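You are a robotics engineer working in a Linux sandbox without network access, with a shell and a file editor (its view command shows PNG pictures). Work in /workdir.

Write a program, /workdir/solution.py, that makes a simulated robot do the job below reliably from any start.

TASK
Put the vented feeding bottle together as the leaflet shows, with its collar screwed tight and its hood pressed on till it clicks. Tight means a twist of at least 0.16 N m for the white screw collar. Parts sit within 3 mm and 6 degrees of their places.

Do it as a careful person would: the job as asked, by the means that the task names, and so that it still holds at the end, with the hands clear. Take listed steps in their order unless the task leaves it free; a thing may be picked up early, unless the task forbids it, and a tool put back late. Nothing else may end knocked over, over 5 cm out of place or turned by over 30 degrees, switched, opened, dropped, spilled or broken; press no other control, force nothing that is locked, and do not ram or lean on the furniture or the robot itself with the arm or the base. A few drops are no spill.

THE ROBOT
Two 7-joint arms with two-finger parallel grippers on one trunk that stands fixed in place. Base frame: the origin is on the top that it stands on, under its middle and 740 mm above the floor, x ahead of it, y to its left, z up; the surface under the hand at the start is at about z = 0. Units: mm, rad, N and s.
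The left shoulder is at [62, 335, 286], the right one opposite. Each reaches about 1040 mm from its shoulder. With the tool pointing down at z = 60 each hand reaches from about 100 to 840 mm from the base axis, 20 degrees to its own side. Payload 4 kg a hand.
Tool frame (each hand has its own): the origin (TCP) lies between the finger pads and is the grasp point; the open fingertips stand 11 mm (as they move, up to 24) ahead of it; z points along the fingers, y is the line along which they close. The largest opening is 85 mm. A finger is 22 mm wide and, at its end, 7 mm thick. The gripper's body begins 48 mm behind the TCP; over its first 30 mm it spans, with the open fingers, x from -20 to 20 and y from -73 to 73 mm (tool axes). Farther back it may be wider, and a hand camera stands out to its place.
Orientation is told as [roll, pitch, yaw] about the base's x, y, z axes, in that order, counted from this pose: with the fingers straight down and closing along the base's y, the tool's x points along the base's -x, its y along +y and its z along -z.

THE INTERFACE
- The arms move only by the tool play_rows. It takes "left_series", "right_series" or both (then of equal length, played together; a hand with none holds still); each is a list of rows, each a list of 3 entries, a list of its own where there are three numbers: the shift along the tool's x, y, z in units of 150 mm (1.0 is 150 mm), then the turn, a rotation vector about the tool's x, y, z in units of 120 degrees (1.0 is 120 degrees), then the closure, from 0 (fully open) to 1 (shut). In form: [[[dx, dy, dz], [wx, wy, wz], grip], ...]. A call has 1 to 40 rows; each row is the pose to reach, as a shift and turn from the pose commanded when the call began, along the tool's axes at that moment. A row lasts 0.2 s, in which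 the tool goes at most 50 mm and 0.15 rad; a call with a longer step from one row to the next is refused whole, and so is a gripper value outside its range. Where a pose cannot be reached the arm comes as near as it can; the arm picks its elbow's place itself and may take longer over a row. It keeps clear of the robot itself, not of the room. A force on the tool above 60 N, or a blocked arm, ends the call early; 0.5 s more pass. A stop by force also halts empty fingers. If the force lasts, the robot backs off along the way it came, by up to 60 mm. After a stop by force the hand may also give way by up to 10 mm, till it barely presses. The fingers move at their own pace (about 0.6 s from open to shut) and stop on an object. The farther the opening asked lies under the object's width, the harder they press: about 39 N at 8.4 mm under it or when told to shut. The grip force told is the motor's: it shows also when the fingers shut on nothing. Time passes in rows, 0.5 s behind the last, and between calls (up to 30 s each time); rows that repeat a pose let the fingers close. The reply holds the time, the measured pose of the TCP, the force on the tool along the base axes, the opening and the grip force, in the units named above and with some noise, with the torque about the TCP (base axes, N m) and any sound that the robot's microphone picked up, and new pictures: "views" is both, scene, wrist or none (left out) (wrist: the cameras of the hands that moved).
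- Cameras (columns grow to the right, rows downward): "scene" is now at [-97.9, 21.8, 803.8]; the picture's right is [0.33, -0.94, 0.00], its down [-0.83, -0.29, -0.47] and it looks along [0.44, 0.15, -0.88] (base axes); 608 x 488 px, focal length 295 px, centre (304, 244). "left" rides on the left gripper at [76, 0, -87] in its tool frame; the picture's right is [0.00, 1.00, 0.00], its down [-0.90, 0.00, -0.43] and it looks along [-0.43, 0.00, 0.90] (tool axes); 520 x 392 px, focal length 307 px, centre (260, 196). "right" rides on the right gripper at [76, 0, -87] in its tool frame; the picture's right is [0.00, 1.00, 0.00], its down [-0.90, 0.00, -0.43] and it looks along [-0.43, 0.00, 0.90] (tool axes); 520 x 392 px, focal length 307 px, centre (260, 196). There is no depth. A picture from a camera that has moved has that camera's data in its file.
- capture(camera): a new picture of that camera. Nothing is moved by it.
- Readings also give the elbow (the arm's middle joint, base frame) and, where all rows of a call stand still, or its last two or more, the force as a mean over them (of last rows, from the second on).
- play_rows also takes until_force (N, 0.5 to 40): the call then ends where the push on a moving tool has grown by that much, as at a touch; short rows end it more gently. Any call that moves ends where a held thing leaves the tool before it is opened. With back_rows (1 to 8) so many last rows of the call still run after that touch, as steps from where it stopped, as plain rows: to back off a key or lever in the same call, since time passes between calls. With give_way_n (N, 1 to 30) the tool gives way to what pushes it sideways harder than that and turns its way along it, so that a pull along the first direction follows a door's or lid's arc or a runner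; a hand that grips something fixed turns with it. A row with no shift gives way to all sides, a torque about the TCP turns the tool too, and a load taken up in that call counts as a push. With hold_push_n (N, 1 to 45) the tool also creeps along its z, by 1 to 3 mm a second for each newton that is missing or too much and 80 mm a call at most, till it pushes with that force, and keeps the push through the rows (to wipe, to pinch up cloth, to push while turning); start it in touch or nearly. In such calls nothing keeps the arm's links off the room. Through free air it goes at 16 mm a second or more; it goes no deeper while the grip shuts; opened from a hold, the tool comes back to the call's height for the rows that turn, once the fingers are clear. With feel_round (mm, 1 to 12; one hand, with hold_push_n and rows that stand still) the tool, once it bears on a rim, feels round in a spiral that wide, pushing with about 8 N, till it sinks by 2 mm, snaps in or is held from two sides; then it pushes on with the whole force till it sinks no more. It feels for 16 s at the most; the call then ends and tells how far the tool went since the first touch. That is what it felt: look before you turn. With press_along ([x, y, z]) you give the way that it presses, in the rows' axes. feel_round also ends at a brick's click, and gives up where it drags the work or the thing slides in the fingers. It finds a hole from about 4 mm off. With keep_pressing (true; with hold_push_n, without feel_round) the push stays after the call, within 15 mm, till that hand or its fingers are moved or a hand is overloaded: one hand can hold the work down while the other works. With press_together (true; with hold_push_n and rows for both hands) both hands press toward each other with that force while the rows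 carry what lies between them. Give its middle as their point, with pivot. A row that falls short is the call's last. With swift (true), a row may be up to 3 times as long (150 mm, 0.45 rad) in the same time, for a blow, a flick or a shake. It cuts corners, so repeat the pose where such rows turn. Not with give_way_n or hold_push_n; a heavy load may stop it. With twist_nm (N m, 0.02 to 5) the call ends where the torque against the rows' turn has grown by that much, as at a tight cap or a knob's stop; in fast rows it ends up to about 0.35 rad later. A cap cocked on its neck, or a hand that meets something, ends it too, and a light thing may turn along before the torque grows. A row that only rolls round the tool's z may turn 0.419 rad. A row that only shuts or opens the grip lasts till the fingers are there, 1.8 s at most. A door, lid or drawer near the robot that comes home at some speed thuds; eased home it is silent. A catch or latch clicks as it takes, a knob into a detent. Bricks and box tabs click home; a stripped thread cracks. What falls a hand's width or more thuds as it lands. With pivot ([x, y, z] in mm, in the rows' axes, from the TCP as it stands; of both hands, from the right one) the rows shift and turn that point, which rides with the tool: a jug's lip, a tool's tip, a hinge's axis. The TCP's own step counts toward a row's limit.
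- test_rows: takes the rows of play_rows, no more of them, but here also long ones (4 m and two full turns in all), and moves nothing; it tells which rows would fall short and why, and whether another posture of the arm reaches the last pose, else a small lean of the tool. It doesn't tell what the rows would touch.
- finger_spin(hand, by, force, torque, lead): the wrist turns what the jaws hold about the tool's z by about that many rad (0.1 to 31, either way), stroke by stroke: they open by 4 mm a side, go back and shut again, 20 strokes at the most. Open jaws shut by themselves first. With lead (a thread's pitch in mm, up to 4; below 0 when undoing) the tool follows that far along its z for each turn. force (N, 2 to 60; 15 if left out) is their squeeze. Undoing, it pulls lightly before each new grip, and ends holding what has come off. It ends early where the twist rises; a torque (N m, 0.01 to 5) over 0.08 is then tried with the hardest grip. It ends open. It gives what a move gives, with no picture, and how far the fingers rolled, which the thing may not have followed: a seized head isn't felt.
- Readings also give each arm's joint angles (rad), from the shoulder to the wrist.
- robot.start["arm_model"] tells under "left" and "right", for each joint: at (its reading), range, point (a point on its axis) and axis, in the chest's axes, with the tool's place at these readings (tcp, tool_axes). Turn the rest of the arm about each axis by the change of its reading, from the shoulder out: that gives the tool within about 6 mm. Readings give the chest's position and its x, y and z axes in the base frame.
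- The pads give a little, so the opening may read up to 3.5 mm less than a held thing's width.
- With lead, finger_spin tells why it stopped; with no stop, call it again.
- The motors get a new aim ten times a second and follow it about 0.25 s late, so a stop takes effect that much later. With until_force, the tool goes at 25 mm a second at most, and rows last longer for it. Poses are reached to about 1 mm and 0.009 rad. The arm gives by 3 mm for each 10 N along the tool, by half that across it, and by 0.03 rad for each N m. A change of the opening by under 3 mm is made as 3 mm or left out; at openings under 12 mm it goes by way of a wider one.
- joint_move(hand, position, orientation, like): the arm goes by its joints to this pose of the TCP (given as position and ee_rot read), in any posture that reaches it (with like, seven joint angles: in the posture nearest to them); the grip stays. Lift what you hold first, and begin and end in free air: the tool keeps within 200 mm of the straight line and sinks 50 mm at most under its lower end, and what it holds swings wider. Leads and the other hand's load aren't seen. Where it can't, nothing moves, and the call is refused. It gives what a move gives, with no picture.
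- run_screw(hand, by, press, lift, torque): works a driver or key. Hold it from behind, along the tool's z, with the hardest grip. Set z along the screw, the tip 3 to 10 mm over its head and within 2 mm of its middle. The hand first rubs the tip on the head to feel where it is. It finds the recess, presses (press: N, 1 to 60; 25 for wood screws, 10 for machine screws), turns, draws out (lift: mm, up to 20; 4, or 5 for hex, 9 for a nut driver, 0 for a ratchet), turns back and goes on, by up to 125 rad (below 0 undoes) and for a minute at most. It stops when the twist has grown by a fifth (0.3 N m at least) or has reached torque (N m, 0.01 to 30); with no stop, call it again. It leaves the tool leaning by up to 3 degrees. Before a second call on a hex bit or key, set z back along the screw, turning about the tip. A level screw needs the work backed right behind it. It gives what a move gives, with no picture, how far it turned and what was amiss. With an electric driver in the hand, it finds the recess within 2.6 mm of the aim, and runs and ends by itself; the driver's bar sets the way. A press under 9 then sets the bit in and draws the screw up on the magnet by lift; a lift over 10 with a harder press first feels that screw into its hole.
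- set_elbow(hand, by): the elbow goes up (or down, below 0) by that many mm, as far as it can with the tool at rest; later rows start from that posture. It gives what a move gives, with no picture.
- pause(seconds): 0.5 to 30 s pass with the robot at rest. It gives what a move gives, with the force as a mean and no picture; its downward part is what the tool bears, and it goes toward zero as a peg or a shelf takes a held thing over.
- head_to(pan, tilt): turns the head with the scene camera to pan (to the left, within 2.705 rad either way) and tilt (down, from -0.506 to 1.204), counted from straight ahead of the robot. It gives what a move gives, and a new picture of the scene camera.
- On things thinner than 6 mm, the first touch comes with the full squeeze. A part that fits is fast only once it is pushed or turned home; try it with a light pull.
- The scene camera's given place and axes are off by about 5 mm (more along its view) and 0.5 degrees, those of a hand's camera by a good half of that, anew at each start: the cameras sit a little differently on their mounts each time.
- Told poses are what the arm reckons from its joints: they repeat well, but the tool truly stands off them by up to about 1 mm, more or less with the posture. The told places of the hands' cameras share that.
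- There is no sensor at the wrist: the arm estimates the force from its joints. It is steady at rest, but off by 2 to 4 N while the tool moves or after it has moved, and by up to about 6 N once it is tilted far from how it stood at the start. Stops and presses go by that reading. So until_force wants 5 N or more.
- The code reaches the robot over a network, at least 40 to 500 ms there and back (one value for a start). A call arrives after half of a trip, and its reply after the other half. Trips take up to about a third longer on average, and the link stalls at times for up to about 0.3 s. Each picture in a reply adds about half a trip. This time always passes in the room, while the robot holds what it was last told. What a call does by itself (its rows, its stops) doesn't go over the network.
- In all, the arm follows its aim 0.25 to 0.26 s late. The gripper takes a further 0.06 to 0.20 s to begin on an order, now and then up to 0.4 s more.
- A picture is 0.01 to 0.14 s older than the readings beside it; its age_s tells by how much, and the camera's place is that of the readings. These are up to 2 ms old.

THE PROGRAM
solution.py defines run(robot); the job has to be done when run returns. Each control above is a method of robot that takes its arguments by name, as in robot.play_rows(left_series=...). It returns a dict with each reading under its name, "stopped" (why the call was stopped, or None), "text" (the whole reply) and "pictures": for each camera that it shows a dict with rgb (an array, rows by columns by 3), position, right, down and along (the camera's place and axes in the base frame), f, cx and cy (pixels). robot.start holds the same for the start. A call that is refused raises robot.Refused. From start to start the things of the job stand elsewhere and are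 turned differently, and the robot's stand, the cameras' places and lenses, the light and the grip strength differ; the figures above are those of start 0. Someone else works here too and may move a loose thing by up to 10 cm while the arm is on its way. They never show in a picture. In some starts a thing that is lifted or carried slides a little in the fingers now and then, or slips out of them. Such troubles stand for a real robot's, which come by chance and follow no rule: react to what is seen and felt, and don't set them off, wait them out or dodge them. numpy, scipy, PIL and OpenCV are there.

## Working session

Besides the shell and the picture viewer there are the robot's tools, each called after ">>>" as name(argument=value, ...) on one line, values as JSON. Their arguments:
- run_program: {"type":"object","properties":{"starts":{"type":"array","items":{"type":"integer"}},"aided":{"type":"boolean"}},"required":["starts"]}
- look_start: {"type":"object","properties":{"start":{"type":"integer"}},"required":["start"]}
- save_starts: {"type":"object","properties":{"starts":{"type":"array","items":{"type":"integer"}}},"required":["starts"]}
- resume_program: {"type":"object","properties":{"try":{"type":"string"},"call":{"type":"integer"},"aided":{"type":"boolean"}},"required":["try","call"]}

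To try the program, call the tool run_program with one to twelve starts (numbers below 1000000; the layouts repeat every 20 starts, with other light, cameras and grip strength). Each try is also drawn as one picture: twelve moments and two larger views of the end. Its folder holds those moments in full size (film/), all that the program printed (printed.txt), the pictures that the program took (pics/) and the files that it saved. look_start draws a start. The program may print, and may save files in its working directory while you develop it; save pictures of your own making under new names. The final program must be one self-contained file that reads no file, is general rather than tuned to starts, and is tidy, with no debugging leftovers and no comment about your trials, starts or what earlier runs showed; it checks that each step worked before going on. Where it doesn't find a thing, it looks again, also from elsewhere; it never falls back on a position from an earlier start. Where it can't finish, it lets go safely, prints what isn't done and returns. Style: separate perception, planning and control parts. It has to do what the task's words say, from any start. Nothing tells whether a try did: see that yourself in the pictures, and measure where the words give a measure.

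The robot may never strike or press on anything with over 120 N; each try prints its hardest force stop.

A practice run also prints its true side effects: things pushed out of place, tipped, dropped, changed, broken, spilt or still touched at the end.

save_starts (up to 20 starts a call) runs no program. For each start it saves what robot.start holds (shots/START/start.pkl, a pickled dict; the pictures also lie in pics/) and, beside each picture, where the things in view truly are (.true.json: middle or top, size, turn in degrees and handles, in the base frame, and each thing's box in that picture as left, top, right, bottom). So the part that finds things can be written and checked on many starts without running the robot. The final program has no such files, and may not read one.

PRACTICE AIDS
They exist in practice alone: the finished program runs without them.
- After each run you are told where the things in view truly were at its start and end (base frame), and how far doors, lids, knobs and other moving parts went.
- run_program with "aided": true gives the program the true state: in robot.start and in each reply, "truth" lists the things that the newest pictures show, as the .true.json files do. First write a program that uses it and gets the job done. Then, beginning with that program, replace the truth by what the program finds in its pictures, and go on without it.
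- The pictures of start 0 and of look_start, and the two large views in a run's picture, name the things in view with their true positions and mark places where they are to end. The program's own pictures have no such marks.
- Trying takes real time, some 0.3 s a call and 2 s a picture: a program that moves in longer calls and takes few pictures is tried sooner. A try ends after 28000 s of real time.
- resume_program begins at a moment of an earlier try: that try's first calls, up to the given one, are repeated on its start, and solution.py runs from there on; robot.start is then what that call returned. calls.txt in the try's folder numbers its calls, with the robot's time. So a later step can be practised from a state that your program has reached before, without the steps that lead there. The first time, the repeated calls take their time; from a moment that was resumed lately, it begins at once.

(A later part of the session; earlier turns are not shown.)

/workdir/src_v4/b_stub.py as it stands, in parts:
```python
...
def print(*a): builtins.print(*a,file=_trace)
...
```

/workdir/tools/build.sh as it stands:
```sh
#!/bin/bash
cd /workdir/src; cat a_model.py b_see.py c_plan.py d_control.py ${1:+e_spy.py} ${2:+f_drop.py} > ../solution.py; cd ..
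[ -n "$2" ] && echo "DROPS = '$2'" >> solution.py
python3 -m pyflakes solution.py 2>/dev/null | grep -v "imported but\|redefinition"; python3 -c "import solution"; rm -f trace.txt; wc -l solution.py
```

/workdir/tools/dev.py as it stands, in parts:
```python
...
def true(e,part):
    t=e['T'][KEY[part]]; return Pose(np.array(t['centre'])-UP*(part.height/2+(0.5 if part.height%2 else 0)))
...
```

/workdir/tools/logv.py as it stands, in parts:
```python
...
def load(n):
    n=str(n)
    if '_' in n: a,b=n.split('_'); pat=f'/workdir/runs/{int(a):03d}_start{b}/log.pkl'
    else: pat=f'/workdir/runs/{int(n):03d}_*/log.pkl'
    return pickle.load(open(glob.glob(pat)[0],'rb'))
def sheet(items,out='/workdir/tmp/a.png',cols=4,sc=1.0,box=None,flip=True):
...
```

>>> run_program(starts=[40,41,42,43,44,45,46,47,48,49])

```text
start 40: the program ran to its end; ended at 473 s after 207 calls; force stops 0; side effects: none; picture: runs/033_start40/film.png
truly, at the start (base frame, mm): wide-neck feeding bottle middle [239.0, 134.0, 63.0], turned -76.0 degrees; blue vent tube middle [266.0, 330.0, 65.0], turned -88.0 degrees; green vent plug middle [254.0, 260.0, 13.0], turned -88.0 degrees; yellow latex teat middle [282.0, -1.0, 25.0], turned -122.0 degrees; white screw collar middle [274.0, -76.0, 21.0], turned -122.0 degrees; blue teat hood middle [210.0, -116.0, 25.0], turned -122.0 degrees; feeding bottle leaflet middle [561.0, 110.0, 133.0], turned -73.0 degrees; teat parts tray middle [259.0, -66.0, 7.0], turned -122.0 degrees; vent parts tray middle [257.0, 295.0, 32.0], turned -88.0 degrees
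truly, at the end (base frame, mm): wide-neck feeding bottle middle [238.0, 134.0, 63.0], turned -76.0 degrees; yellow latex teat middle [238.0, 135.0, 156.0], turned -123.0 degrees; white screw collar middle [238.0, 134.0, 131.0], turned -122.0 degrees; blue teat hood middle [238.0, 134.0, 163.0], turned -116.0 degrees; vent parts tray middle [257.0, 295.0, 32.0], turned -88.0 degrees; teat parts tray middle [259.0, -66.0, 7.0], turned -122.0 degrees; feeding bottle leaflet middle [561.0, 110.0, 133.0], turned -73.0 degrees
The bottle is put together: the collar is tight and the hood has clicked.

start 41: the program ran to its end; ended at 524 s after 211 calls; force stops 0; side effects: none; picture: runs/033_start41/film.png
truly, at the start (base frame, mm): wide-neck feeding bottle middle [360.0, -84.0, 63.0], turned 148.0 degrees; blue vent tube middle [525.0, -191.0, 65.0], turned 135.0 degrees; green vent plug middle [485.0, -131.0, 13.0], turned 135.0 degrees; yellow latex teat middle [303.0, 11.0, 25.0], turned 138.0 degrees; white screw collar middle [231.0, 32.0, 21.0], turned 138.0 degrees; blue teat hood middle [203.0, 102.0, 25.0], turned 138.0 degrees; feeding bottle leaflet middle [205.0, -190.0, 133.0], turned 135.0 degrees; teat parts tray middle [243.0, 45.0, 7.0], turned 138.0 degrees; vent parts tray middle [507.0, -159.0, 32.0], turned 135.0 degrees
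truly, at the end (base frame, mm): wide-neck feeding bottle middle [358.0, -83.0, 63.0], turned 148.0 degrees; blue vent tube middle [358.0, -83.0, 73.0], turned 136.0 degrees; yellow latex teat middle [358.0, -83.0, 156.0], turned 122.0 degrees; white screw collar middle [358.0, -83.0, 131.0], turned 131.0 degrees; blue teat hood middle [358.0, -83.0, 163.0], turned 138.0 degrees; feeding bottle leaflet middle [205.0, -190.0, 133.0], turned 135.0 degrees; vent parts tray middle [507.0, -159.0, 32.0], turned 135.0 degrees; teat parts tray middle [243.0, 45.0, 7.0], turned 138.0 degrees
The bottle is put together: the collar is tight and the hood has clicked.

start 42: the program ran to its end; ended at 535 s after 211 calls; force stops 0; side effects: none; picture: runs/033_start42/film.png
truly, at the start (base frame, mm): wide-neck feeding bottle middle [216.0, -18.0, 63.0], turned -55.0 degrees; blue vent tube middle [222.0, 169.0, 65.0], turned -81.0 degrees; green vent plug middle [218.0, 98.0, 13.0], turned -81.0 degrees; yellow latex teat middle [194.0, -155.0, 25.0], turned -77.0 degrees; white screw collar middle [241.0, -214.0, 21.0], turned -77.0 degrees; blue teat hood middle [225.0, -288.0, 25.0], turned -77.0 degrees; feeding bottle leaflet middle [480.0, 20.0, 133.0], turned -104.0 degrees; teat parts tray middle [224.0, -218.0, 7.0], turned -77.0 degrees
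truly, at the end (base frame, mm): wide-neck feeding bottle middle [216.0, -17.0, 63.0], turned -54.0 degrees; yellow latex teat middle [215.0, -16.0, 156.0], turned 12.0 degrees; white screw collar middle [216.0, -17.0, 131.0], turned -80.0 degrees; blue teat hood middle [216.0, -17.0, 163.0], turned -89.0 degrees; feeding bottle leaflet middle [480.0, 20.0, 133.0], turned -104.0 degrees; vent parts tray middle [217.0, 133.0, 32.0], turned -81.0 degrees; teat parts tray middle [243.0, -198.0, 7.0], turned -82.0 degrees
The bottle is put together: the collar is tight and the hood has clicked.

start 43: the program ran to its end; ended at 545 s after 212 calls; force stops 0; side effects: none; picture: runs/033_start43/film.png
truly, at the start (base frame, mm): wide-neck feeding bottle middle [223.0, 4.0, 63.0], turned -103.0 degrees; blue vent tube middle [240.0, 183.0, 65.0], turned -93.0 degrees; green vent plug middle [221.0, 114.0, 13.0], turned -93.0 degrees; yellow latex teat middle [208.0, -106.0, 25.0], turned -104.0 degrees; white screw collar middle [225.0, -180.0, 21.0], turned -104.0 degrees; blue teat hood middle [177.0, -239.0, 25.0], turned -104.0 degrees; feeding bottle leaflet middle [505.0, -2.0, 133.0], turned -87.0 degrees; vent parts tray middle [228.0, 149.0, 32.0], turned -93.0 degrees; teat parts tray middle [207.0, -176.0, 7.0], turned -104.0 degrees
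truly, at the end (base frame, mm): wide-neck feeding bottle middle [223.0, 5.0, 63.0], turned -102.0 degrees; blue vent tube middle [223.0, 5.0, 73.0], turned -90.0 degrees; yellow latex teat middle [223.0, 6.0, 156.0], turned -105.0 degrees; white screw collar middle [223.0, 5.0, 131.0], turned -101.0 degrees; blue teat hood middle [223.0, 5.0, 163.0], turned -99.0 degrees; vent parts tray middle [228.0, 149.0, 32.0], turned -93.0 degrees; feeding bottle leaflet middle [505.0, -2.0, 133.0], turned -87.0 degrees; teat parts tray middle [208.0, -176.0, 7.0], turned -104.0 degrees
The bottle is put together: the collar is tight and the hood has clicked.

start 44: the program ran to its end; ended at 500 s after 226 calls; force stops 0; side effects: none; picture: runs/033_start44/film.png
truly, at the start (base frame, mm): wide-neck feeding bottle middle [225.0, 123.0, 63.0], turned -121.0 degrees; blue vent tube middle [246.0, 331.0, 65.0], turned -69.0 degrees; green vent plug middle [258.0, 260.0, 13.0], turned -69.0 degrees; yellow latex teat middle [258.0, 17.0, 25.0], turned -98.0 degrees; white screw collar middle [282.0, -55.0, 21.0], turned -98.0 degrees; blue teat hood middle [240.0, -118.0, 25.0], turned -98.0 degrees; feeding bottle leaflet middle [534.0, 17.0, 133.0], turned -88.0 degrees; teat parts tray middle [264.0, -53.0, 7.0], turned -98.0 degrees; vent parts tray middle [250.0, 295.0, 32.0], turned -69.0 degrees
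truly, at the end (base frame, mm): wide-neck feeding bottle middle [225.0, 122.0, 63.0], turned -122.0 degrees; yellow latex teat middle [225.0, 122.0, 156.0], turned -10.0 degrees; white screw collar middle [225.0, 122.0, 131.0], turned -98.0 degrees; blue teat hood middle [225.0, 122.0, 163.0], turned -102.0 degrees; vent parts tray middle [250.0, 295.0, 32.0], turned -69.0 degrees; teat parts tray middle [266.0, -52.0, 7.0], turned -98.0 degrees; feeding bottle leaflet middle [534.0, 17.0, 133.0], turned -88.0 degrees
Another attempt is needed: the teat slipped out of the fingers.
The bottle is put together: the collar is tight and the hood has clicked.

start 45: the program ran to its end; ended at 506 s after 213 calls; force stops 0; side effects: none; picture: runs/033_start45/film.png
truly, at the start (base frame, mm): wide-neck feeding bottle middle [130.0, 130.0, 63.0], turned -78.0 degrees; blue vent tube middle [201.0, 337.0, 65.0], turned -89.0 degrees; green vent plug middle [187.0, 266.0, 13.0], turned -89.0 degrees; yellow latex teat middle [189.0, -4.0, 25.0], turned -65.0 degrees; white screw collar middle [248.0, -52.0, 21.0], turned -65.0 degrees; blue teat hood middle [246.0, -128.0, 25.0], turned -65.0 degrees; feeding bottle leaflet middle [508.0, 105.0, 133.0], turned -93.0 degrees; teat parts tray middle [231.0, -60.0, 7.0], turned -65.0 degrees
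truly, at the end (base frame, mm): wide-neck feeding bottle middle [131.0, 130.0, 63.0], turned -78.0 degrees; yellow latex teat middle [131.0, 130.0, 156.0], turned -66.0 degrees; white screw collar middle [131.0, 130.0, 131.0], turned -67.0 degrees; blue teat hood middle [131.0, 130.0, 163.0], turned -65.0 degrees; vent parts tray middle [191.0, 302.0, 32.0], turned -89.0 degrees; teat parts tray middle [231.0, -60.0, 7.0], turned -65.0 degrees
The bottle is put together: the collar is tight and the hood has clicked.

start 46: the program ran to its end; ended at 502 s after 228 calls; force stops 0; side effects: none; picture: runs/033_start46/film.png
truly, at the start (base frame, mm): wide-neck feeding bottle middle [234.0, 103.0, 63.0], turned -82.0 degrees; blue vent tube middle [228.0, 280.0, 65.0], turned -87.0 degrees; green vent plug middle [216.0, 210.0, 13.0], turned -87.0 degrees; yellow latex teat middle [240.0, 1.0, 25.0], turned -93.0 degrees; white screw collar middle [269.0, -68.0, 21.0], turned -93.0 degrees; blue teat hood middle [232.0, -134.0, 25.0], turned -93.0 degrees; feeding bottle leaflet middle [508.0, 165.0, 133.0], turned -75.0 degrees; teat parts tray middle [251.0, -67.0, 7.0], turned -93.0 degrees; vent parts tray middle [220.0, 245.0, 32.0], turned -87.0 degrees
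truly, at the end (base frame, mm): wide-neck feeding bottle middle [234.0, 101.0, 63.0], turned -88.0 degrees; yellow latex teat middle [234.0, 102.0, 156.0], turned -104.0 degrees; white screw collar middle [234.0, 101.0, 131.0], turned -101.0 degrees; blue teat hood middle [234.0, 101.0, 163.0], turned -89.0 degrees; vent parts tray middle [220.0, 245.0, 32.0], turned -87.0 degrees; feeding bottle leaflet middle [508.0, 165.0, 133.0], turned -75.0 degrees; teat parts tray middle [251.0, -67.0, 7.0], turned -93.0 degrees
Another attempt is needed: the hood is not where it was.
The bottle is put together: the collar is tight and the hood has clicked.

start 47: the program ran to its end; ended at 651 s after 284 calls; force stops 0; side effects: none; picture: runs/033_start47/film.png
truly, at the start (base frame, mm): wide-neck feeding bottle middle [441.0, -47.0, 63.0], turned -15.0 degrees; blue vent tube middle [260.0, -53.0, 65.0], turned -1.0 degrees; green vent plug middle [329.0, -69.0, 13.0], turned -1.0 degrees; yellow latex teat middle [538.0, -118.0, 25.0], turned -3.0 degrees; white screw collar middle [608.0, -89.0, 21.0], turned -3.0 degrees; blue teat hood middle [674.0, -125.0, 25.0], turned -3.0 degrees; feeding bottle leaflet middle [532.0, 171.0, 133.0], turned -14.0 degrees; vent parts tray middle [295.0, -63.0, 32.0], turned -1.0 degrees; teat parts tray middle [607.0, -107.0, 7.0], turned -3.0 degrees
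truly, at the end (base frame, mm): wide-neck feeding bottle middle [440.0, -46.0, 63.0], turned -14.0 degrees; yellow latex teat middle [439.0, -45.0, 156.0], turned -57.0 degrees; white screw collar middle [440.0, -46.0, 131.0], turned -12.0 degrees; blue teat hood middle [440.0, -46.0, 163.0], turned 1.0 degrees; feeding bottle leaflet middle [532.0, 171.0, 133.0], turned -14.0 degrees; vent parts tray middle [295.0, -63.0, 32.0], turned -1.0 degrees; teat parts tray middle [607.0, -107.0, 7.0], turned -3.0 degrees
Another attempt is needed: the teat is not where it was.
Another attempt is needed: the fingers didn't get hold of the teat.
Another attempt is needed: the fingers didn't get hold of the teat.
The bottle is put together: the collar is tight and the hood has clicked.

start 48: the program ran to its end; ended at 503 s after 217 calls; force stops 0; side effects: none; picture: runs/033_start48/film.png
truly, at the start (base frame, mm): wide-neck feeding bottle middle [227.0, 65.0, 63.0], turned -84.0 degrees; blue vent tube middle [276.0, 252.0, 65.0], turned -98.0 degrees; green vent plug middle [252.0, 184.0, 13.0], turned -98.0 degrees; yellow latex teat middle [232.0, -45.0, 25.0], turned -104.0 degrees; white screw collar middle [247.0, -119.0, 21.0], turned -104.0 degrees; blue teat hood middle [199.0, -176.0, 25.0], turned -104.0 degrees; feeding bottle leaflet middle [504.0, 76.0, 133.0], turned -84.0 degrees; teat parts tray middle [230.0, -114.0, 7.0], turned -104.0 degrees; vent parts tray middle [261.0, 218.0, 32.0], turned -98.0 degrees
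truly, at the end (base frame, mm): wide-neck feeding bottle middle [226.0, 65.0, 63.0], turned -83.0 degrees; yellow latex teat middle [225.0, 65.0, 156.0], turned -104.0 degrees; white screw collar middle [226.0, 65.0, 131.0], turned -104.0 degrees; blue teat hood middle [226.0, 65.0, 163.0], turned -105.0 degrees; vent parts tray middle [261.0, 218.0, 32.0], turned -98.0 degrees; feeding bottle leaflet middle [504.0, 76.0, 133.0], turned -84.0 degrees; teat parts tray middle [230.0, -114.0, 7.0], turned -105.0 degrees
The bottle is put together: the collar is tight and the hood has clicked.

start 49: the program ran to its end; ended at 457 s after 203 calls; force stops 0; side effects: none; picture: runs/033_start49/film.png
truly, at the start (base frame, mm): wide-neck feeding bottle middle [252.0, 127.0, 63.0], turned -84.0 degrees; blue vent tube middle [262.0, 301.0, 65.0], turned -93.0 degrees; green vent plug middle [243.0, 232.0, 13.0], turned -93.0 degrees; yellow latex teat middle [272.0, 5.0, 25.0], turned -96.0 degrees; white screw collar middle [297.0, -66.0, 21.0], turned -96.0 degrees; blue teat hood middle [257.0, -130.0, 25.0], turned -96.0 degrees; teat parts tray middle [279.0, -64.0, 7.0], turned -96.0 degrees; feeding bottle leaflet middle [503.0, 193.0, 133.0], turned -99.0 degrees; vent parts tray middle [250.0, 267.0, 32.0], turned -93.0 degrees
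truly, at the end (base frame, mm): wide-neck feeding bottle middle [250.0, 126.0, 63.0], turned -84.0 degrees; yellow latex teat middle [250.0, 126.0, 156.0], turned -96.0 degrees; white screw collar middle [250.0, 126.0, 131.0], turned -95.0 degrees; blue teat hood middle [250.0, 126.0, 163.0], turned -96.0 degrees; feeding bottle leaflet middle [503.0, 193.0, 133.0], turned -99.0 degrees; vent parts tray middle [250.0, 267.0, 32.0], turned -93.0 degrees; teat parts tray middle [279.0, -64.0, 7.0], turned -96.0 degrees
The bottle is put together: the collar is tight and the hood has clicked.
```

View /workdir/runs/033_start42/film.png

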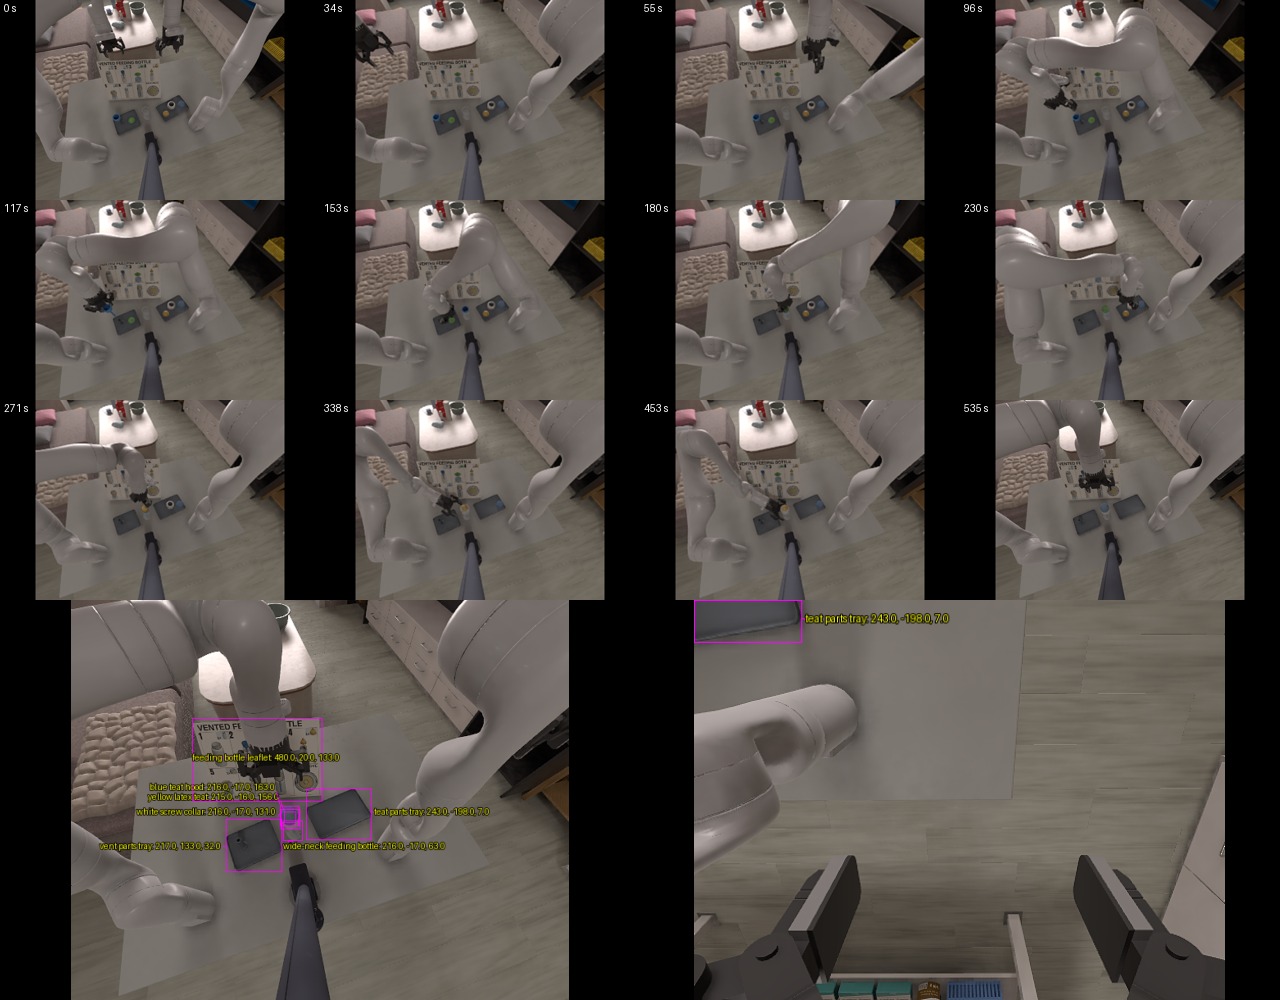

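```bash
cd /workdir; ls runs/033_start42 runs/033_start42/film; ls runs/033_start42/pics | tr '\n' ' '; echo; ls runs/033_start47/pics | grep png | tr '\n' ' '; cat tools/ns.py; sed -n 85,175p runs/033_start47/calls.txt | tr '\n' ';'
```

```text
runs/033_start42:
calls.txt
film
film.png
pics
printed.txt
solution.py

runs/033_start42/film:
00_0s.png
01_34s.png
02_55s.png
03_96s.png
04_117s.png
05_153s.png
06_180s.png
07_230s.png
08_271s.png
09_338s.png
10_453s.png
11_535s.png
000_left.json 000_left.png 000_right.json 000_right.png 000_scene.json 000_scene.png 007_left.json 007_left.png 009_left.json 009_left.png 012_left.json 012_left.png 022_right.json 022_right.png 024_right.json 024_right.png 027_right.json 027_right.png 031_right.json 031_right.png 034_right.json 034_right.png 037_right.json 037_right.png 041_right.json 041_right.png 046_right.json 046_right.png 049_right.json 049_right.png 053_right.json 053_right.png 057_right.json 057_right.png 065_right.json 065_right.png 070_right.json 070_right.png 072_right.json 072_right.png 077_right.json 077_right.png 081_right.json 081_right.png 084_right.json 084_right.png 088_right.json 088_right.png 096_right.json 096_right.png 108_left.json 108_left.png 110_left.json 110_left.png 112_left.json 112_left.png 116_left.json 116_left.png 120_left.json 120_left.png 124_left.json 124_left.png 127_left.json 127_left.png 131_left.json 131_left.png 141_left.json 141_left.png 145_left.json 145_left.png 147_left.json 147_left.png 152_left.json 152_left.png 155_left.json 155_left.png 159_left.json 159_left.png 162_left.json 162_left.png 170_left.json 170_left.png 174_left.json 174_left.png 186_right.json 186_right.png 188_right.json 188_right.png 192_right.json 192_right.png 197_right.json 197_right.png 211_left.json 211_left.png 213_left.json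 213_left.png 218_left.json 218_left.png 223_left.json 223_left.png 226_left.json 226_left.png 229_left.json 229_left.png 238_left.json 238_left.png 240_left.json 240_left.png 247_left.json 247_left.png 
000_left.png 000_right.png 000_scene.png 008_left.png 010_left.png 013_left.png 023_right.png 025_right.png 028_right.png 032_right.png 034_right.png 037_right.png 040_right.png 046_right.png 049_right.png 053_right.png 057_right.png 065_right.png 070_right.png 073_right.png 077_right.png 081_right.png 084_right.png 088_right.png 097_right.png 102_right.png 104_right.png 106_right.png 110_right.png 111_right.png 115_right.png 118_right.png 122_right.png 132_right.png 133_right.png 137_right.png 141_right.png 143_right.png 147_right.png 160_right.png 162_right.png 164_right.png 171_left.png 173_left.png 176_left.png 179_left.png 181_left.png 183_left.png 190_right.png 192_right.png 194_right.png 198_right.png 200_right.png 204_right.png 207_right.png 210_right.png 214_right.png 223_right.png 228_right.png 230_right.png 234_right.png 237_right.png 240_right.png 244_right.png 251_right.png 255_right.png 266_left.png 268_left.png 271_left.png 274_left.png 277_left.png 282_left.png 293_right.png 296_right.png 300_right.png 303_right.png 306_right.png 309_right.png 315_right.png 318_right.png 324_right.png import sys; sys.path.insert(0,'/workdir/tools')
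from logv import *
# ns.py cols scale RUN:n,n RUN:n ...
it=[]
for a in sys.argv[3:]:
    r,ns=a.split(':'); L=load(r)
    for n in ns.split(','):
        e=L[int(n[1:])] if n[0]=='i' else min(L,key=lambda e:abs(e['n']-int(n))); im=e['picture']['rgb'].astype(float); im=np.clip(im*min(2.5,225/np.percentile(im,99)),0,255).astype(np.uint8)
        it.append((f"{r} {e['n']} {e['tag'][-1]}",im))
sheet(it,cols=int(sys.argv[1]),sc=float(sys.argv[2]))
85 180.4 s play_rows;86 180.4 s capture;87 185.9 s play_rows;88 190.6 s joint_move;89 190.7 s capture;90 197.1 s capture;91 204.9 s joint_move;92 207.1 s play_rows;93 207.2 s capture;94 208.9 s play_rows;95 209.0 s capture;96 210.4 s play_rows;97 211.4 s play_rows;98 214.9 s play_rows;99 215.1 s capture;100 217.1 s play_rows;101 218.2 s pause;102 219.3 s pause;103 220.4 s pause;104 221.5 s pause;105 223.5 s play_rows;106 225.9 s play_rows;107 228.1 s play_rows;108 228.2 s capture;109 231.9 s capture;110 234.1 s play_rows;111 241.2 s joint_move;112 241.3 s capture;113 248.5 s joint_move;114 250.7 s play_rows;115 250.8 s capture;116 252.5 s play_rows;117 252.6 s capture;118 253.9 s play_rows;119 254.9 s play_rows;120 258.5 s play_rows;121 258.6 s capture;122 261.1 s play_rows;123 262.2 s pause;124 263.3 s pause;125 264.4 s pause;126 265.5 s pause;127 267.9 s play_rows;128 270.1 s play_rows;129 272.2 s play_rows;130 274.4 s play_rows;131 281.4 s joint_move;132 281.7 s capture;133 284.6 s joint_move;134 284.7 s capture;135 287.2 s joint_move;136 287.3 s capture;137 291.5 s joint_move;138 295.8 s joint_move;139 299.9 s joint_move;140 305.9 s joint_move;141 311.8 s joint_move;142 311.9 s capture;143 314.8 s joint_move;144 314.9 s capture;145 317.4 s joint_move;146 317.5 s capture;147 338.5 s joint_move;148 338.5 s capture;149 341.3 s joint_move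;150 341.4 s capture;151 343.9 s joint_move;152 344.0 s capture;153 348.2 s joint_move;154 352.4 s joint_move;155 356.6 s joint_move;156 362.6 s joint_move;157 368.5 s joint_move;158 368.6 s capture;159 371.3 s joint_move;160 371.4 s capture;161 373.9 s joint_move;162 374.0 s capture;163 385.9 s joint_move;164 388.1 s play_rows;165 388.2 s capture;166 389.9 s play_rows;167 390.0 s capture;168 391.3 s play_rows;169 392.3 s play_rows;170 395.7 s play_rows;171 395.8 s capture;172 398.3 s play_rows;173 399.4 s pause;174 399.5 s capture;175 402.5 s play_rows;
```

```bash
cd /workdir; cat > tools/ps.py <<'E'
import sys,glob,numpy as np; sys.path.insert(0,'/workdir/tools')
from logv import *
from PIL import Image
# ps.py cols scale RUN_START:n,n
it=[]
for a in sys.argv[3:]:
    r,ns=a.split(':'); k,s=r.split('_'); d='/workdir/runs/%03d_start%s'%(int(k),s)
    for n in ns.split(','):
        f=glob.glob(d+'/film/%s_*.png'%n[1:].zfill(2))[0] if n[0]=='f' else glob.glob(d+'/pics/%03d_*.png'%int(n))[0]
        im=np.asarray(Image.open(f).convert('RGB')).astype(float); im=np.clip(im*min(2.5,225/np.percentile(im,99)),0,255).astype(np.uint8)
        it.append((r+' '+f.split('/')[-1],im))
sheet(it,cols=int(sys.argv[1]),sc=float(sys.argv[2]))
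E
python3 tools/ps.py 4 0.75 33_42:108,116,120,141,145,147,152,211,213,218,223,226; cp tmp/a.png tmp/b.png; python3 tools/ps.py 4 0.75 33_47:102,104,106,110,111,115,118,122,132,133,137,141,143,147,198,207
```

```text
(no output)
```

View /workdir/tmp/b.png

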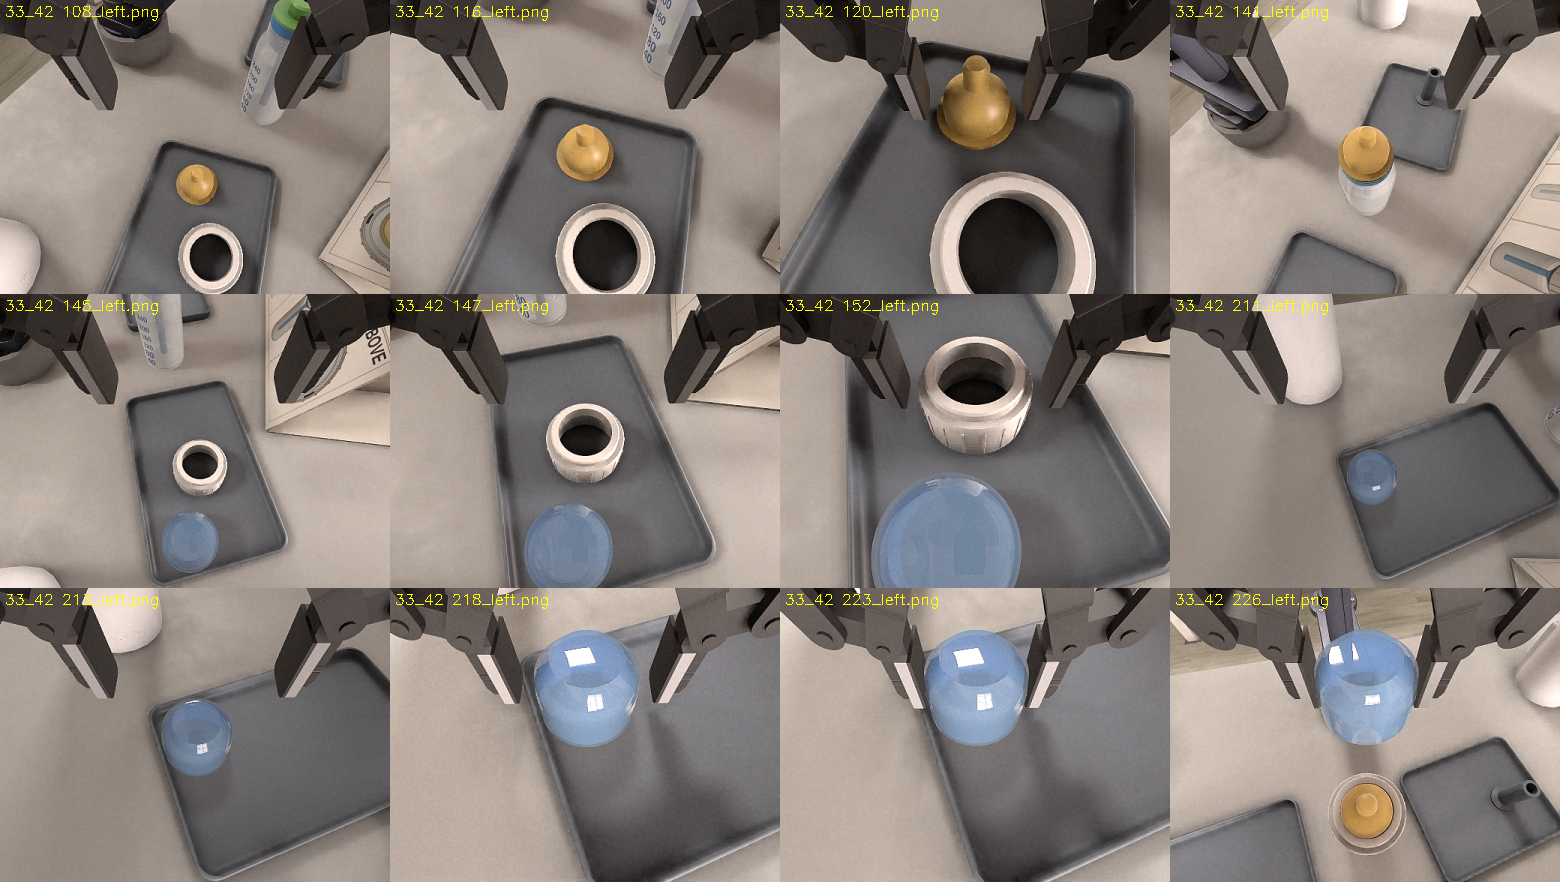

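View /workdir/tmp/a.png

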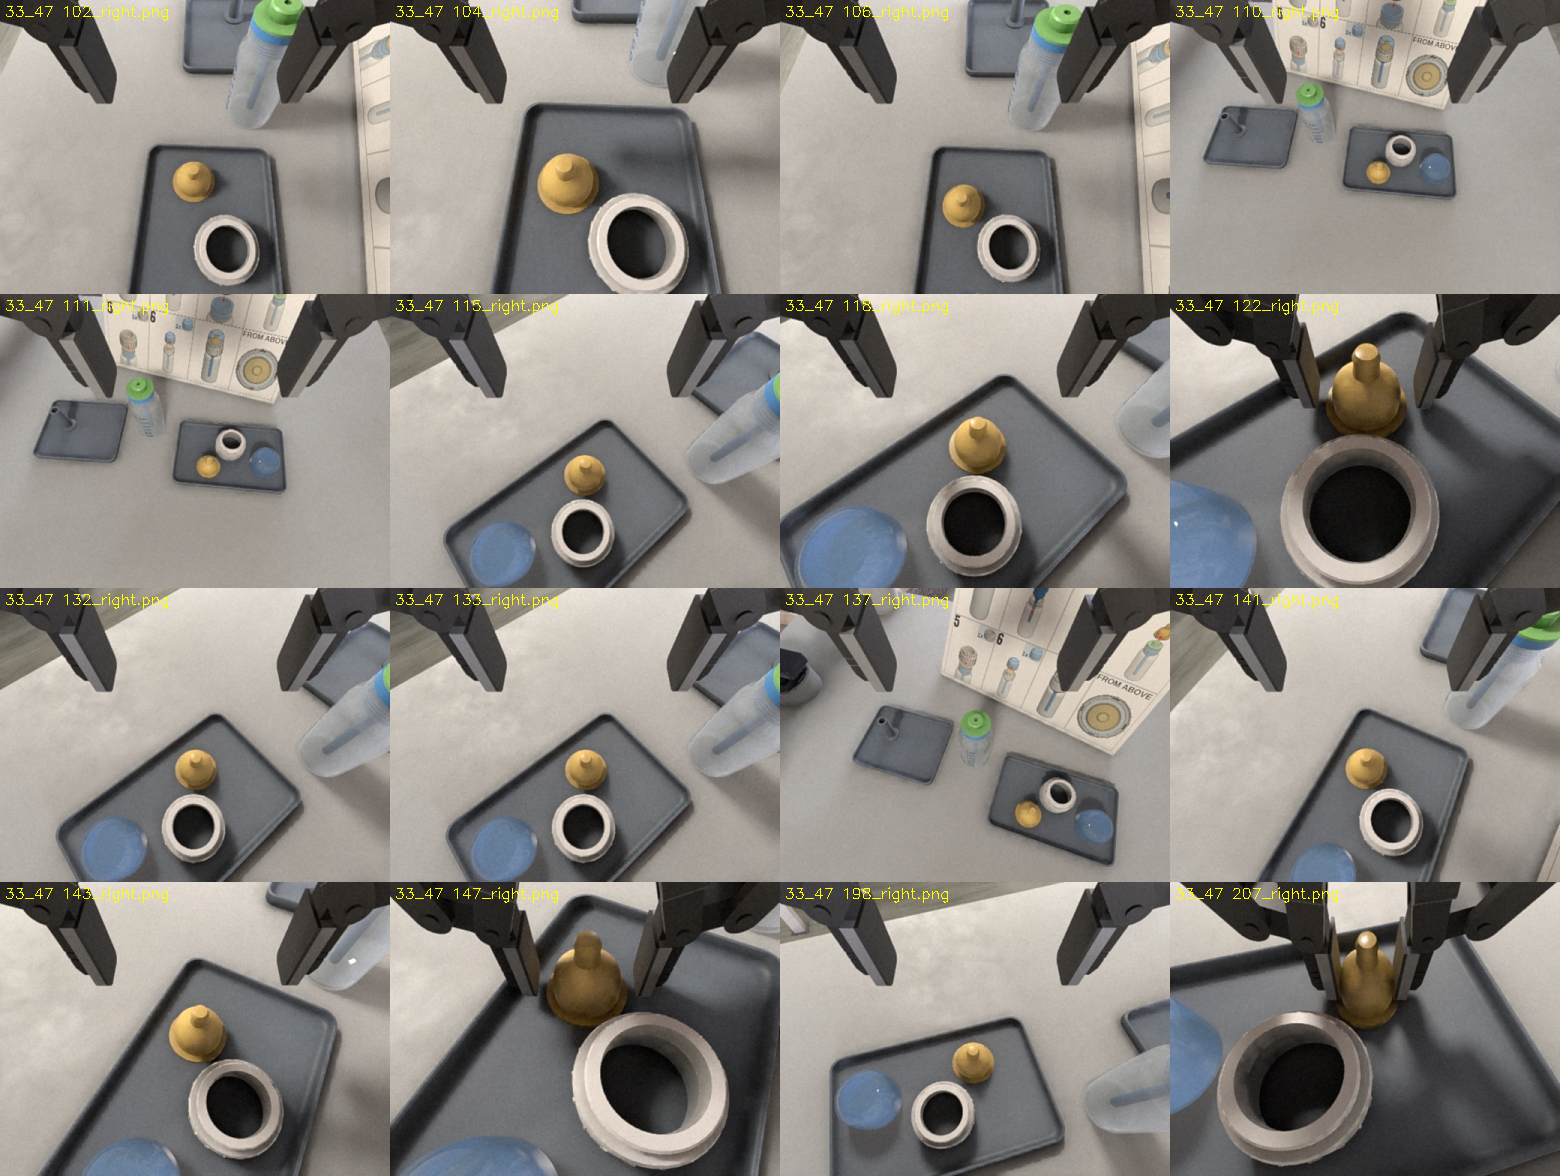

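```bash
cd /workdir; python3 tools/ps.py 4 0.75 33_42:155,159,162,170,174,186,188,192,197,f8,f9,f10; cp solution.py tmp/solution_run033.py; tools/build.sh spy
```

```text
1964 solution.py
```

View /workdir/tmp/a.png

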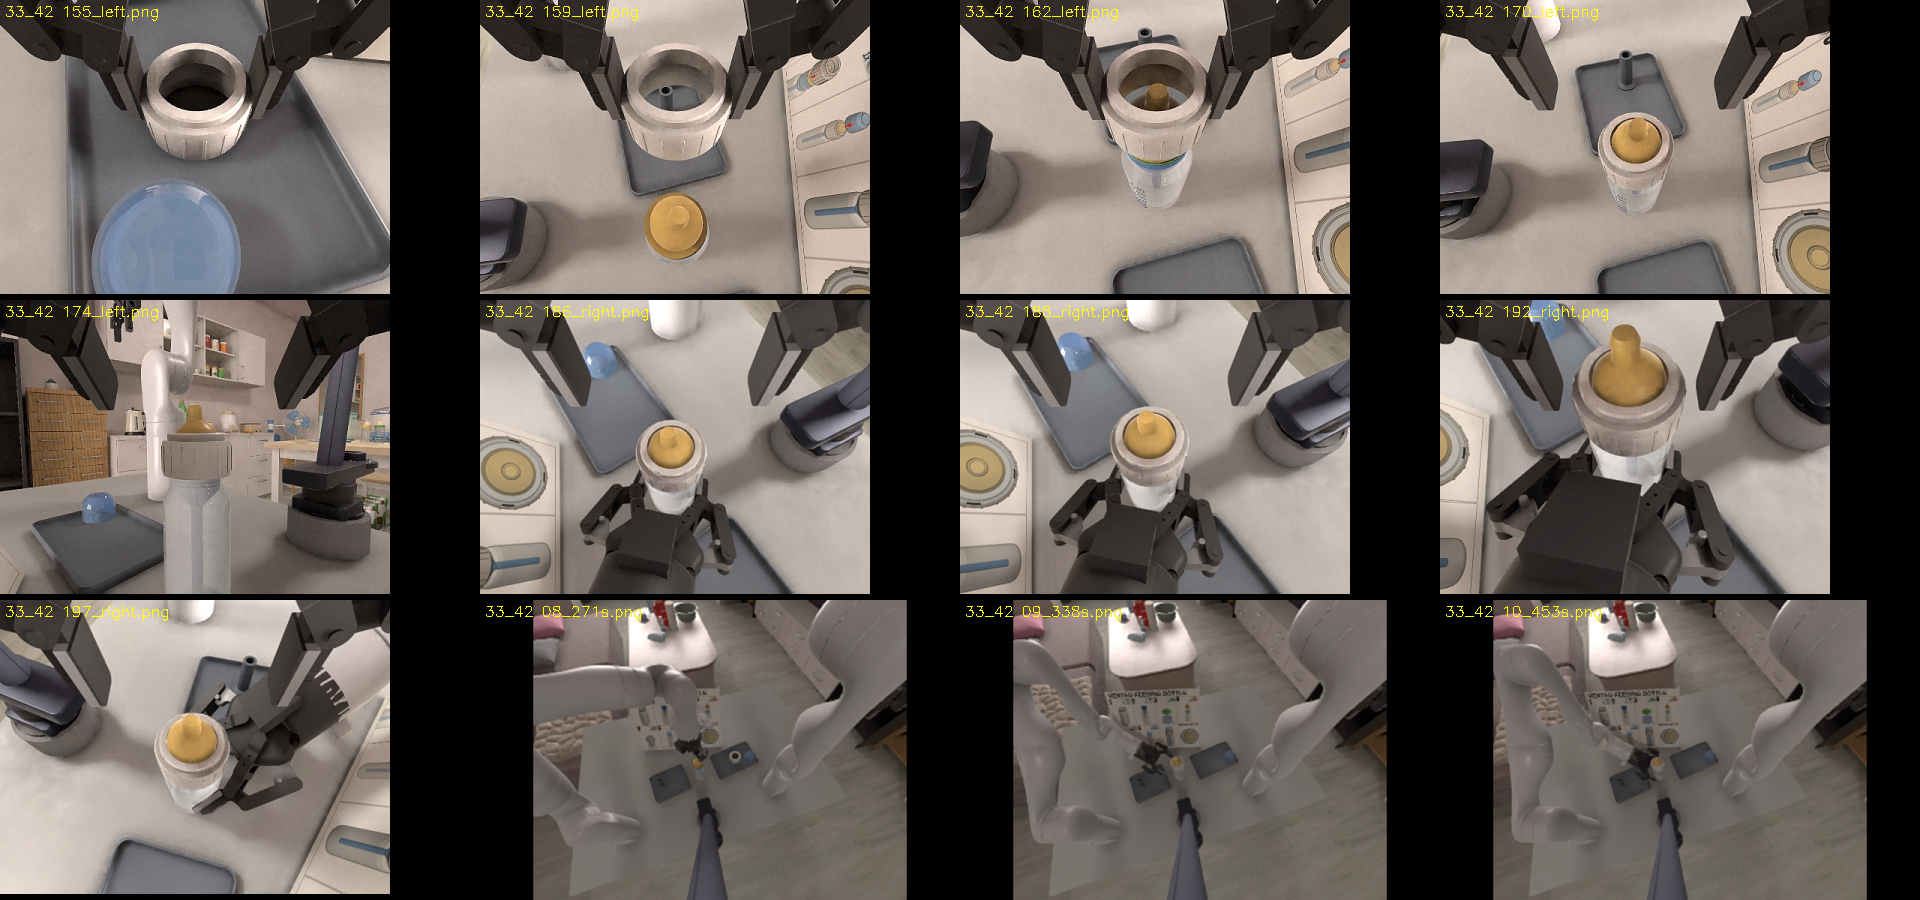

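>>> run_program(starts=[42,47], aided=true)

```text
start 42: the program ran to its end; ended at 574 s after 221 calls; force stops 0; side effects: none; picture: runs/034_start42/film.png
truly, at the start (base frame, mm): wide-neck feeding bottle middle [216.0, -18.0, 63.0], turned -55.0 degrees; blue vent tube middle [222.0, 169.0, 65.0], turned -81.0 degrees; green vent plug middle [218.0, 98.0, 13.0], turned -81.0 degrees; yellow latex teat middle [194.0, -155.0, 25.0], turned -77.0 degrees; white screw collar middle [241.0, -214.0, 21.0], turned -77.0 degrees; blue teat hood middle [225.0, -288.0, 25.0], turned -77.0 degrees; feeding bottle leaflet middle [480.0, 20.0, 133.0], turned -104.0 degrees; teat parts tray middle [224.0, -218.0, 7.0], turned -77.0 degrees
truly, at the end (base frame, mm): wide-neck feeding bottle middle [218.0, -18.0, 63.0], turned -55.0 degrees; yellow latex teat middle [218.0, -18.0, 156.0], turned 133.0 degrees; white screw collar middle [218.0, -18.0, 131.0], turned -77.0 degrees; blue teat hood middle [218.0, -18.0, 163.0], turned -74.0 degrees; feeding bottle leaflet middle [480.0, 20.0, 133.0], turned -104.0 degrees; vent parts tray middle [217.0, 133.0, 32.0], turned -81.0 degrees; teat parts tray middle [224.0, -218.0, 7.0], turned -77.0 degrees
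179 Another attempt is needed: the hood is not where it was.
220 The bottle is put together: the collar is tight and the hood has clicked.

start 47: the program ran to its end; ended at 441 s after 205 calls; force stops 0; side effects: none; picture: runs/034_start47/film.png
truly, at the start (base frame, mm): wide-neck feeding bottle middle [441.0, -47.0, 63.0], turned -15.0 degrees; blue vent tube middle [260.0, -53.0, 65.0], turned -1.0 degrees; green vent plug middle [329.0, -69.0, 13.0], turned -1.0 degrees; yellow latex teat middle [538.0, -118.0, 25.0], turned -3.0 degrees; white screw collar middle [608.0, -89.0, 21.0], turned -3.0 degrees; blue teat hood middle [674.0, -125.0, 25.0], turned -3.0 degrees; feeding bottle leaflet middle [532.0, 171.0, 133.0], turned -14.0 degrees; vent parts tray middle [295.0, -63.0, 32.0], turned -1.0 degrees; teat parts tray middle [607.0, -107.0, 7.0], turned -3.0 degrees
truly, at the end (base frame, mm): wide-neck feeding bottle middle [438.0, -46.0, 63.0], turned -14.0 degrees; blue vent tube middle [437.0, -47.0, 73.0], turned 0.0 degrees; yellow latex teat middle [438.0, -47.0, 156.0], turned -1.0 degrees; white screw collar middle [438.0, -46.0, 131.0], turned 0.0 degrees; blue teat hood middle [438.0, -46.0, 163.0], turned -2.0 degrees; feeding bottle leaflet middle [532.0, 171.0, 133.0], turned -14.0 degrees; vent parts tray middle [295.0, -63.0, 32.0], turned -1.0 degrees; teat parts tray middle [607.0, -107.0, 7.0], turned -3.0 degrees
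204 The bottle is put together: the collar is tight and the hood has clicked.
```

```bash
cd /workdir; python3 - <<'E'
import sys,glob,json,numpy as np,cv2; sys.path.insert(0,'tools')
from logv import *
from PIL import Image
t=json.load(open(glob.glob('shots/2/pics/*scene*.true.json')[0]))
t=t if isinstance(t,list) else t.get('things',t)
for x in t:
    if 'teat parts' in str(x): print(x); size=x['size']
it=[]
for n in (145,155,162,174,186,192,197,211):
    f=glob.glob('runs/033_start42/pics/%03d_*.png'%n)[0]; c=json.load(open(f[:-3]+'json'))
    im=np.asarray(Image.open(f).convert('RGB')).astype(float); im=np.clip(im*min(2.5,225/np.percentile(im,99)),0,255).astype(np.uint8).copy()
    R=np.array([c[k] for k in ('right','down','along')]); p=np.array(c['position'])
    for (x,y,a),col in (((224,-218,-77),(255,0,0)),((243,-198,-82),(0,255,0))):
        a=np.radians(a); u=np.array([np.cos(a),np.sin(a),0]); v=np.array([-np.sin(a),np.cos(a),0])
        P=np.array([np.array([x,y,14])+i*u*size[0]/2+j*v*size[1]/2 for i,j in ((1,1),(1,-1),(-1,-1),(-1,1))])
        L=(P-p)@R.T; px=np.array([c['cx'],c['cy']])+c['f']*L[:,:2]/np.maximum(L[:,2:],5)
        cv2.polylines(im,[px.astype(np.int32)],True,col,1)
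    it.append((str(n),im))
sheet(it,cols=4,sc=0.8)
E
```

```text
Traceback (most recent call last):
  File "<stdin>", line 15, in <module>
NameError: name 'size' is not defined. Did you mean: 'slice'?
```

View /workdir/tmp/a.png

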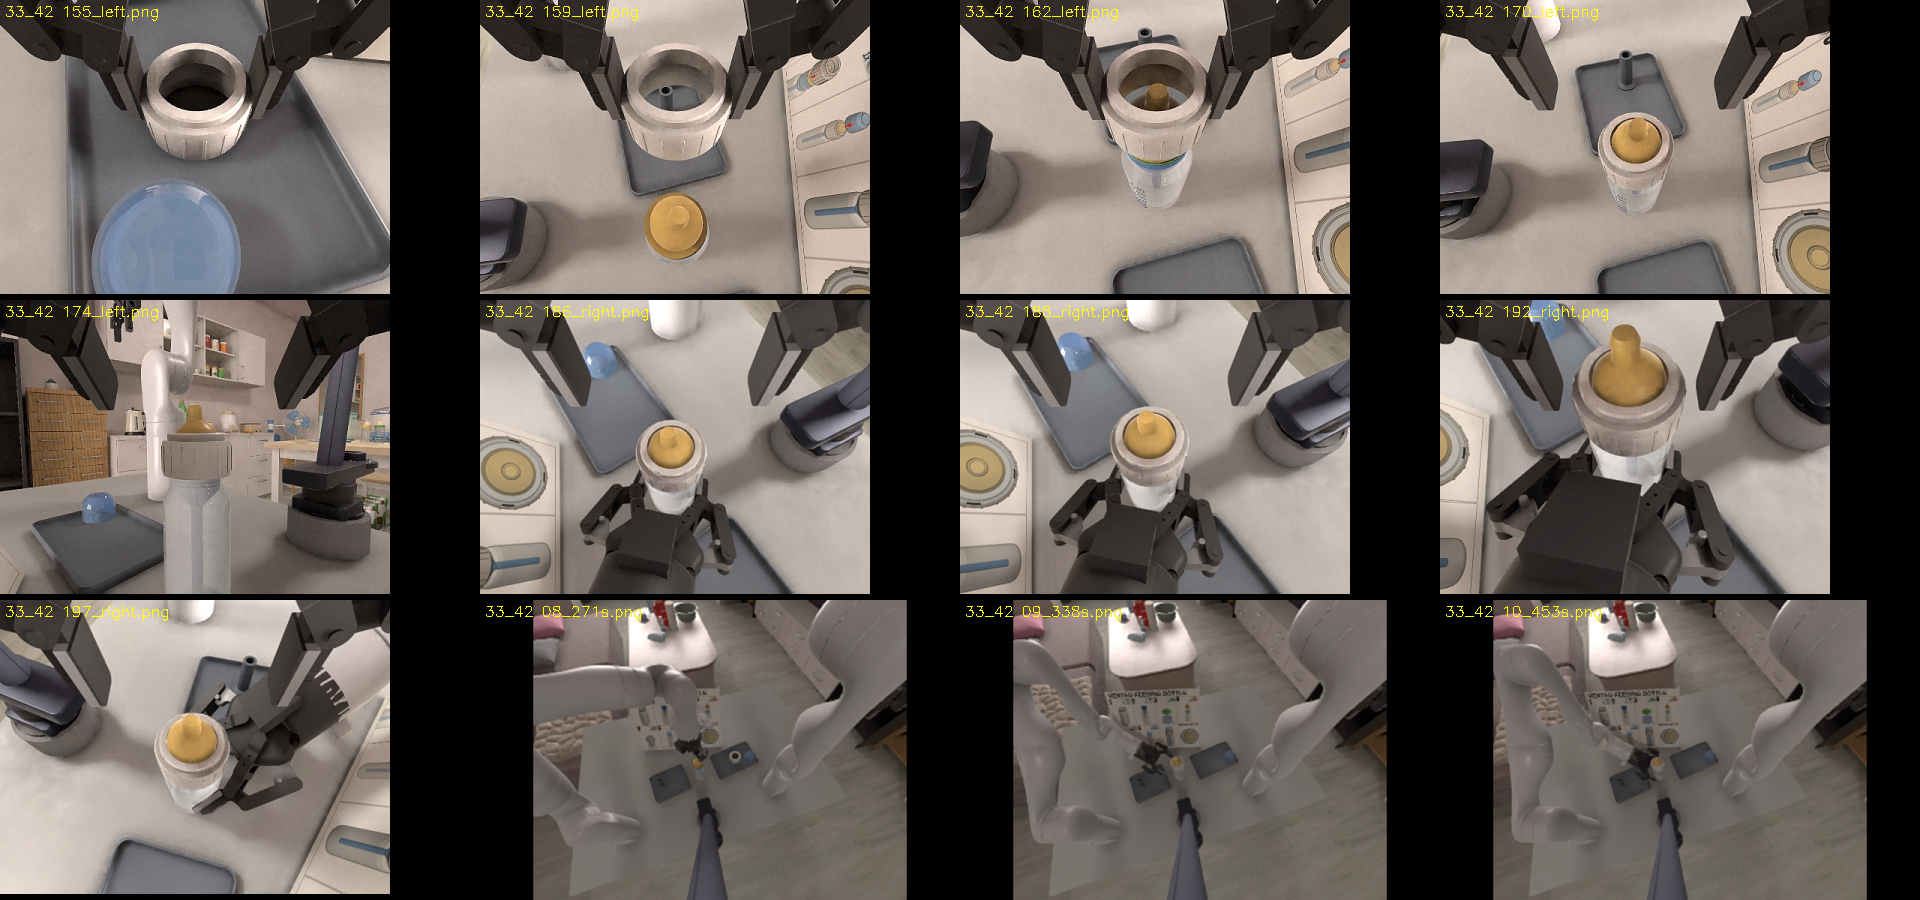

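```bash
cd /workdir; python3 - <<'E'
import sys,glob,json,numpy as np,cv2,pickle; sys.path.insert(0,'tools')
from logv import *
from PIL import Image
size=None
for f in glob.glob('shots/2/**/*.true.json',recursive=True):
    t=json.load(open(f)); t=t if isinstance(t,list) else [v for v in t.values() if isinstance(v,list)][0]
    for x in t:
        if 'teat parts' in str(x): size=x['size']; print(x)
it=[]
for n in (145,155,162,174,186,192,197,211):
    f=glob.glob('runs/033_start42/pics/%03d_*.png'%n)[0]; c=json.load(open(f[:-3]+'json'))
    im=np.asarray(Image.open(f).convert('RGB')).astype(float); im=np.clip(im*min(2.5,225/np.percentile(im,99)),0,255).astype(np.uint8).copy()
    R=np.array([c[k] for k in ('right','down','along')]); p=np.array(c['position'])
    for (x,y,a),col in (((224,-218,-77),(255,0,0)),((243,-198,-82),(0,255,0))):
        a=np.radians(a); u=np.array([np.cos(a),np.sin(a),0]); v=np.array([-np.sin(a),np.cos(a),0])
        P=np.array([np.array([x,y,14])+i*u*size[0]/2+j*v*size[1]/2 for i,j in ((1,1),(1,-1),(-1,-1),(-1,1))])
        L=(P-p)@R.T; px=np.array([c['cx'],c['cy']])+c['f']*L[:,:2]/np.maximum(L[:,2:],5)
        cv2.polylines(im,[px.astype(np.int32)],True,col,1)
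    it.append((str(n),im))
sheet(it,cols=4,sc=0.8)
E
```

```text
Traceback (most recent call last):
  File "<stdin>", line 16, in <module>
TypeError: 'NoneType' object is not subscriptable
```

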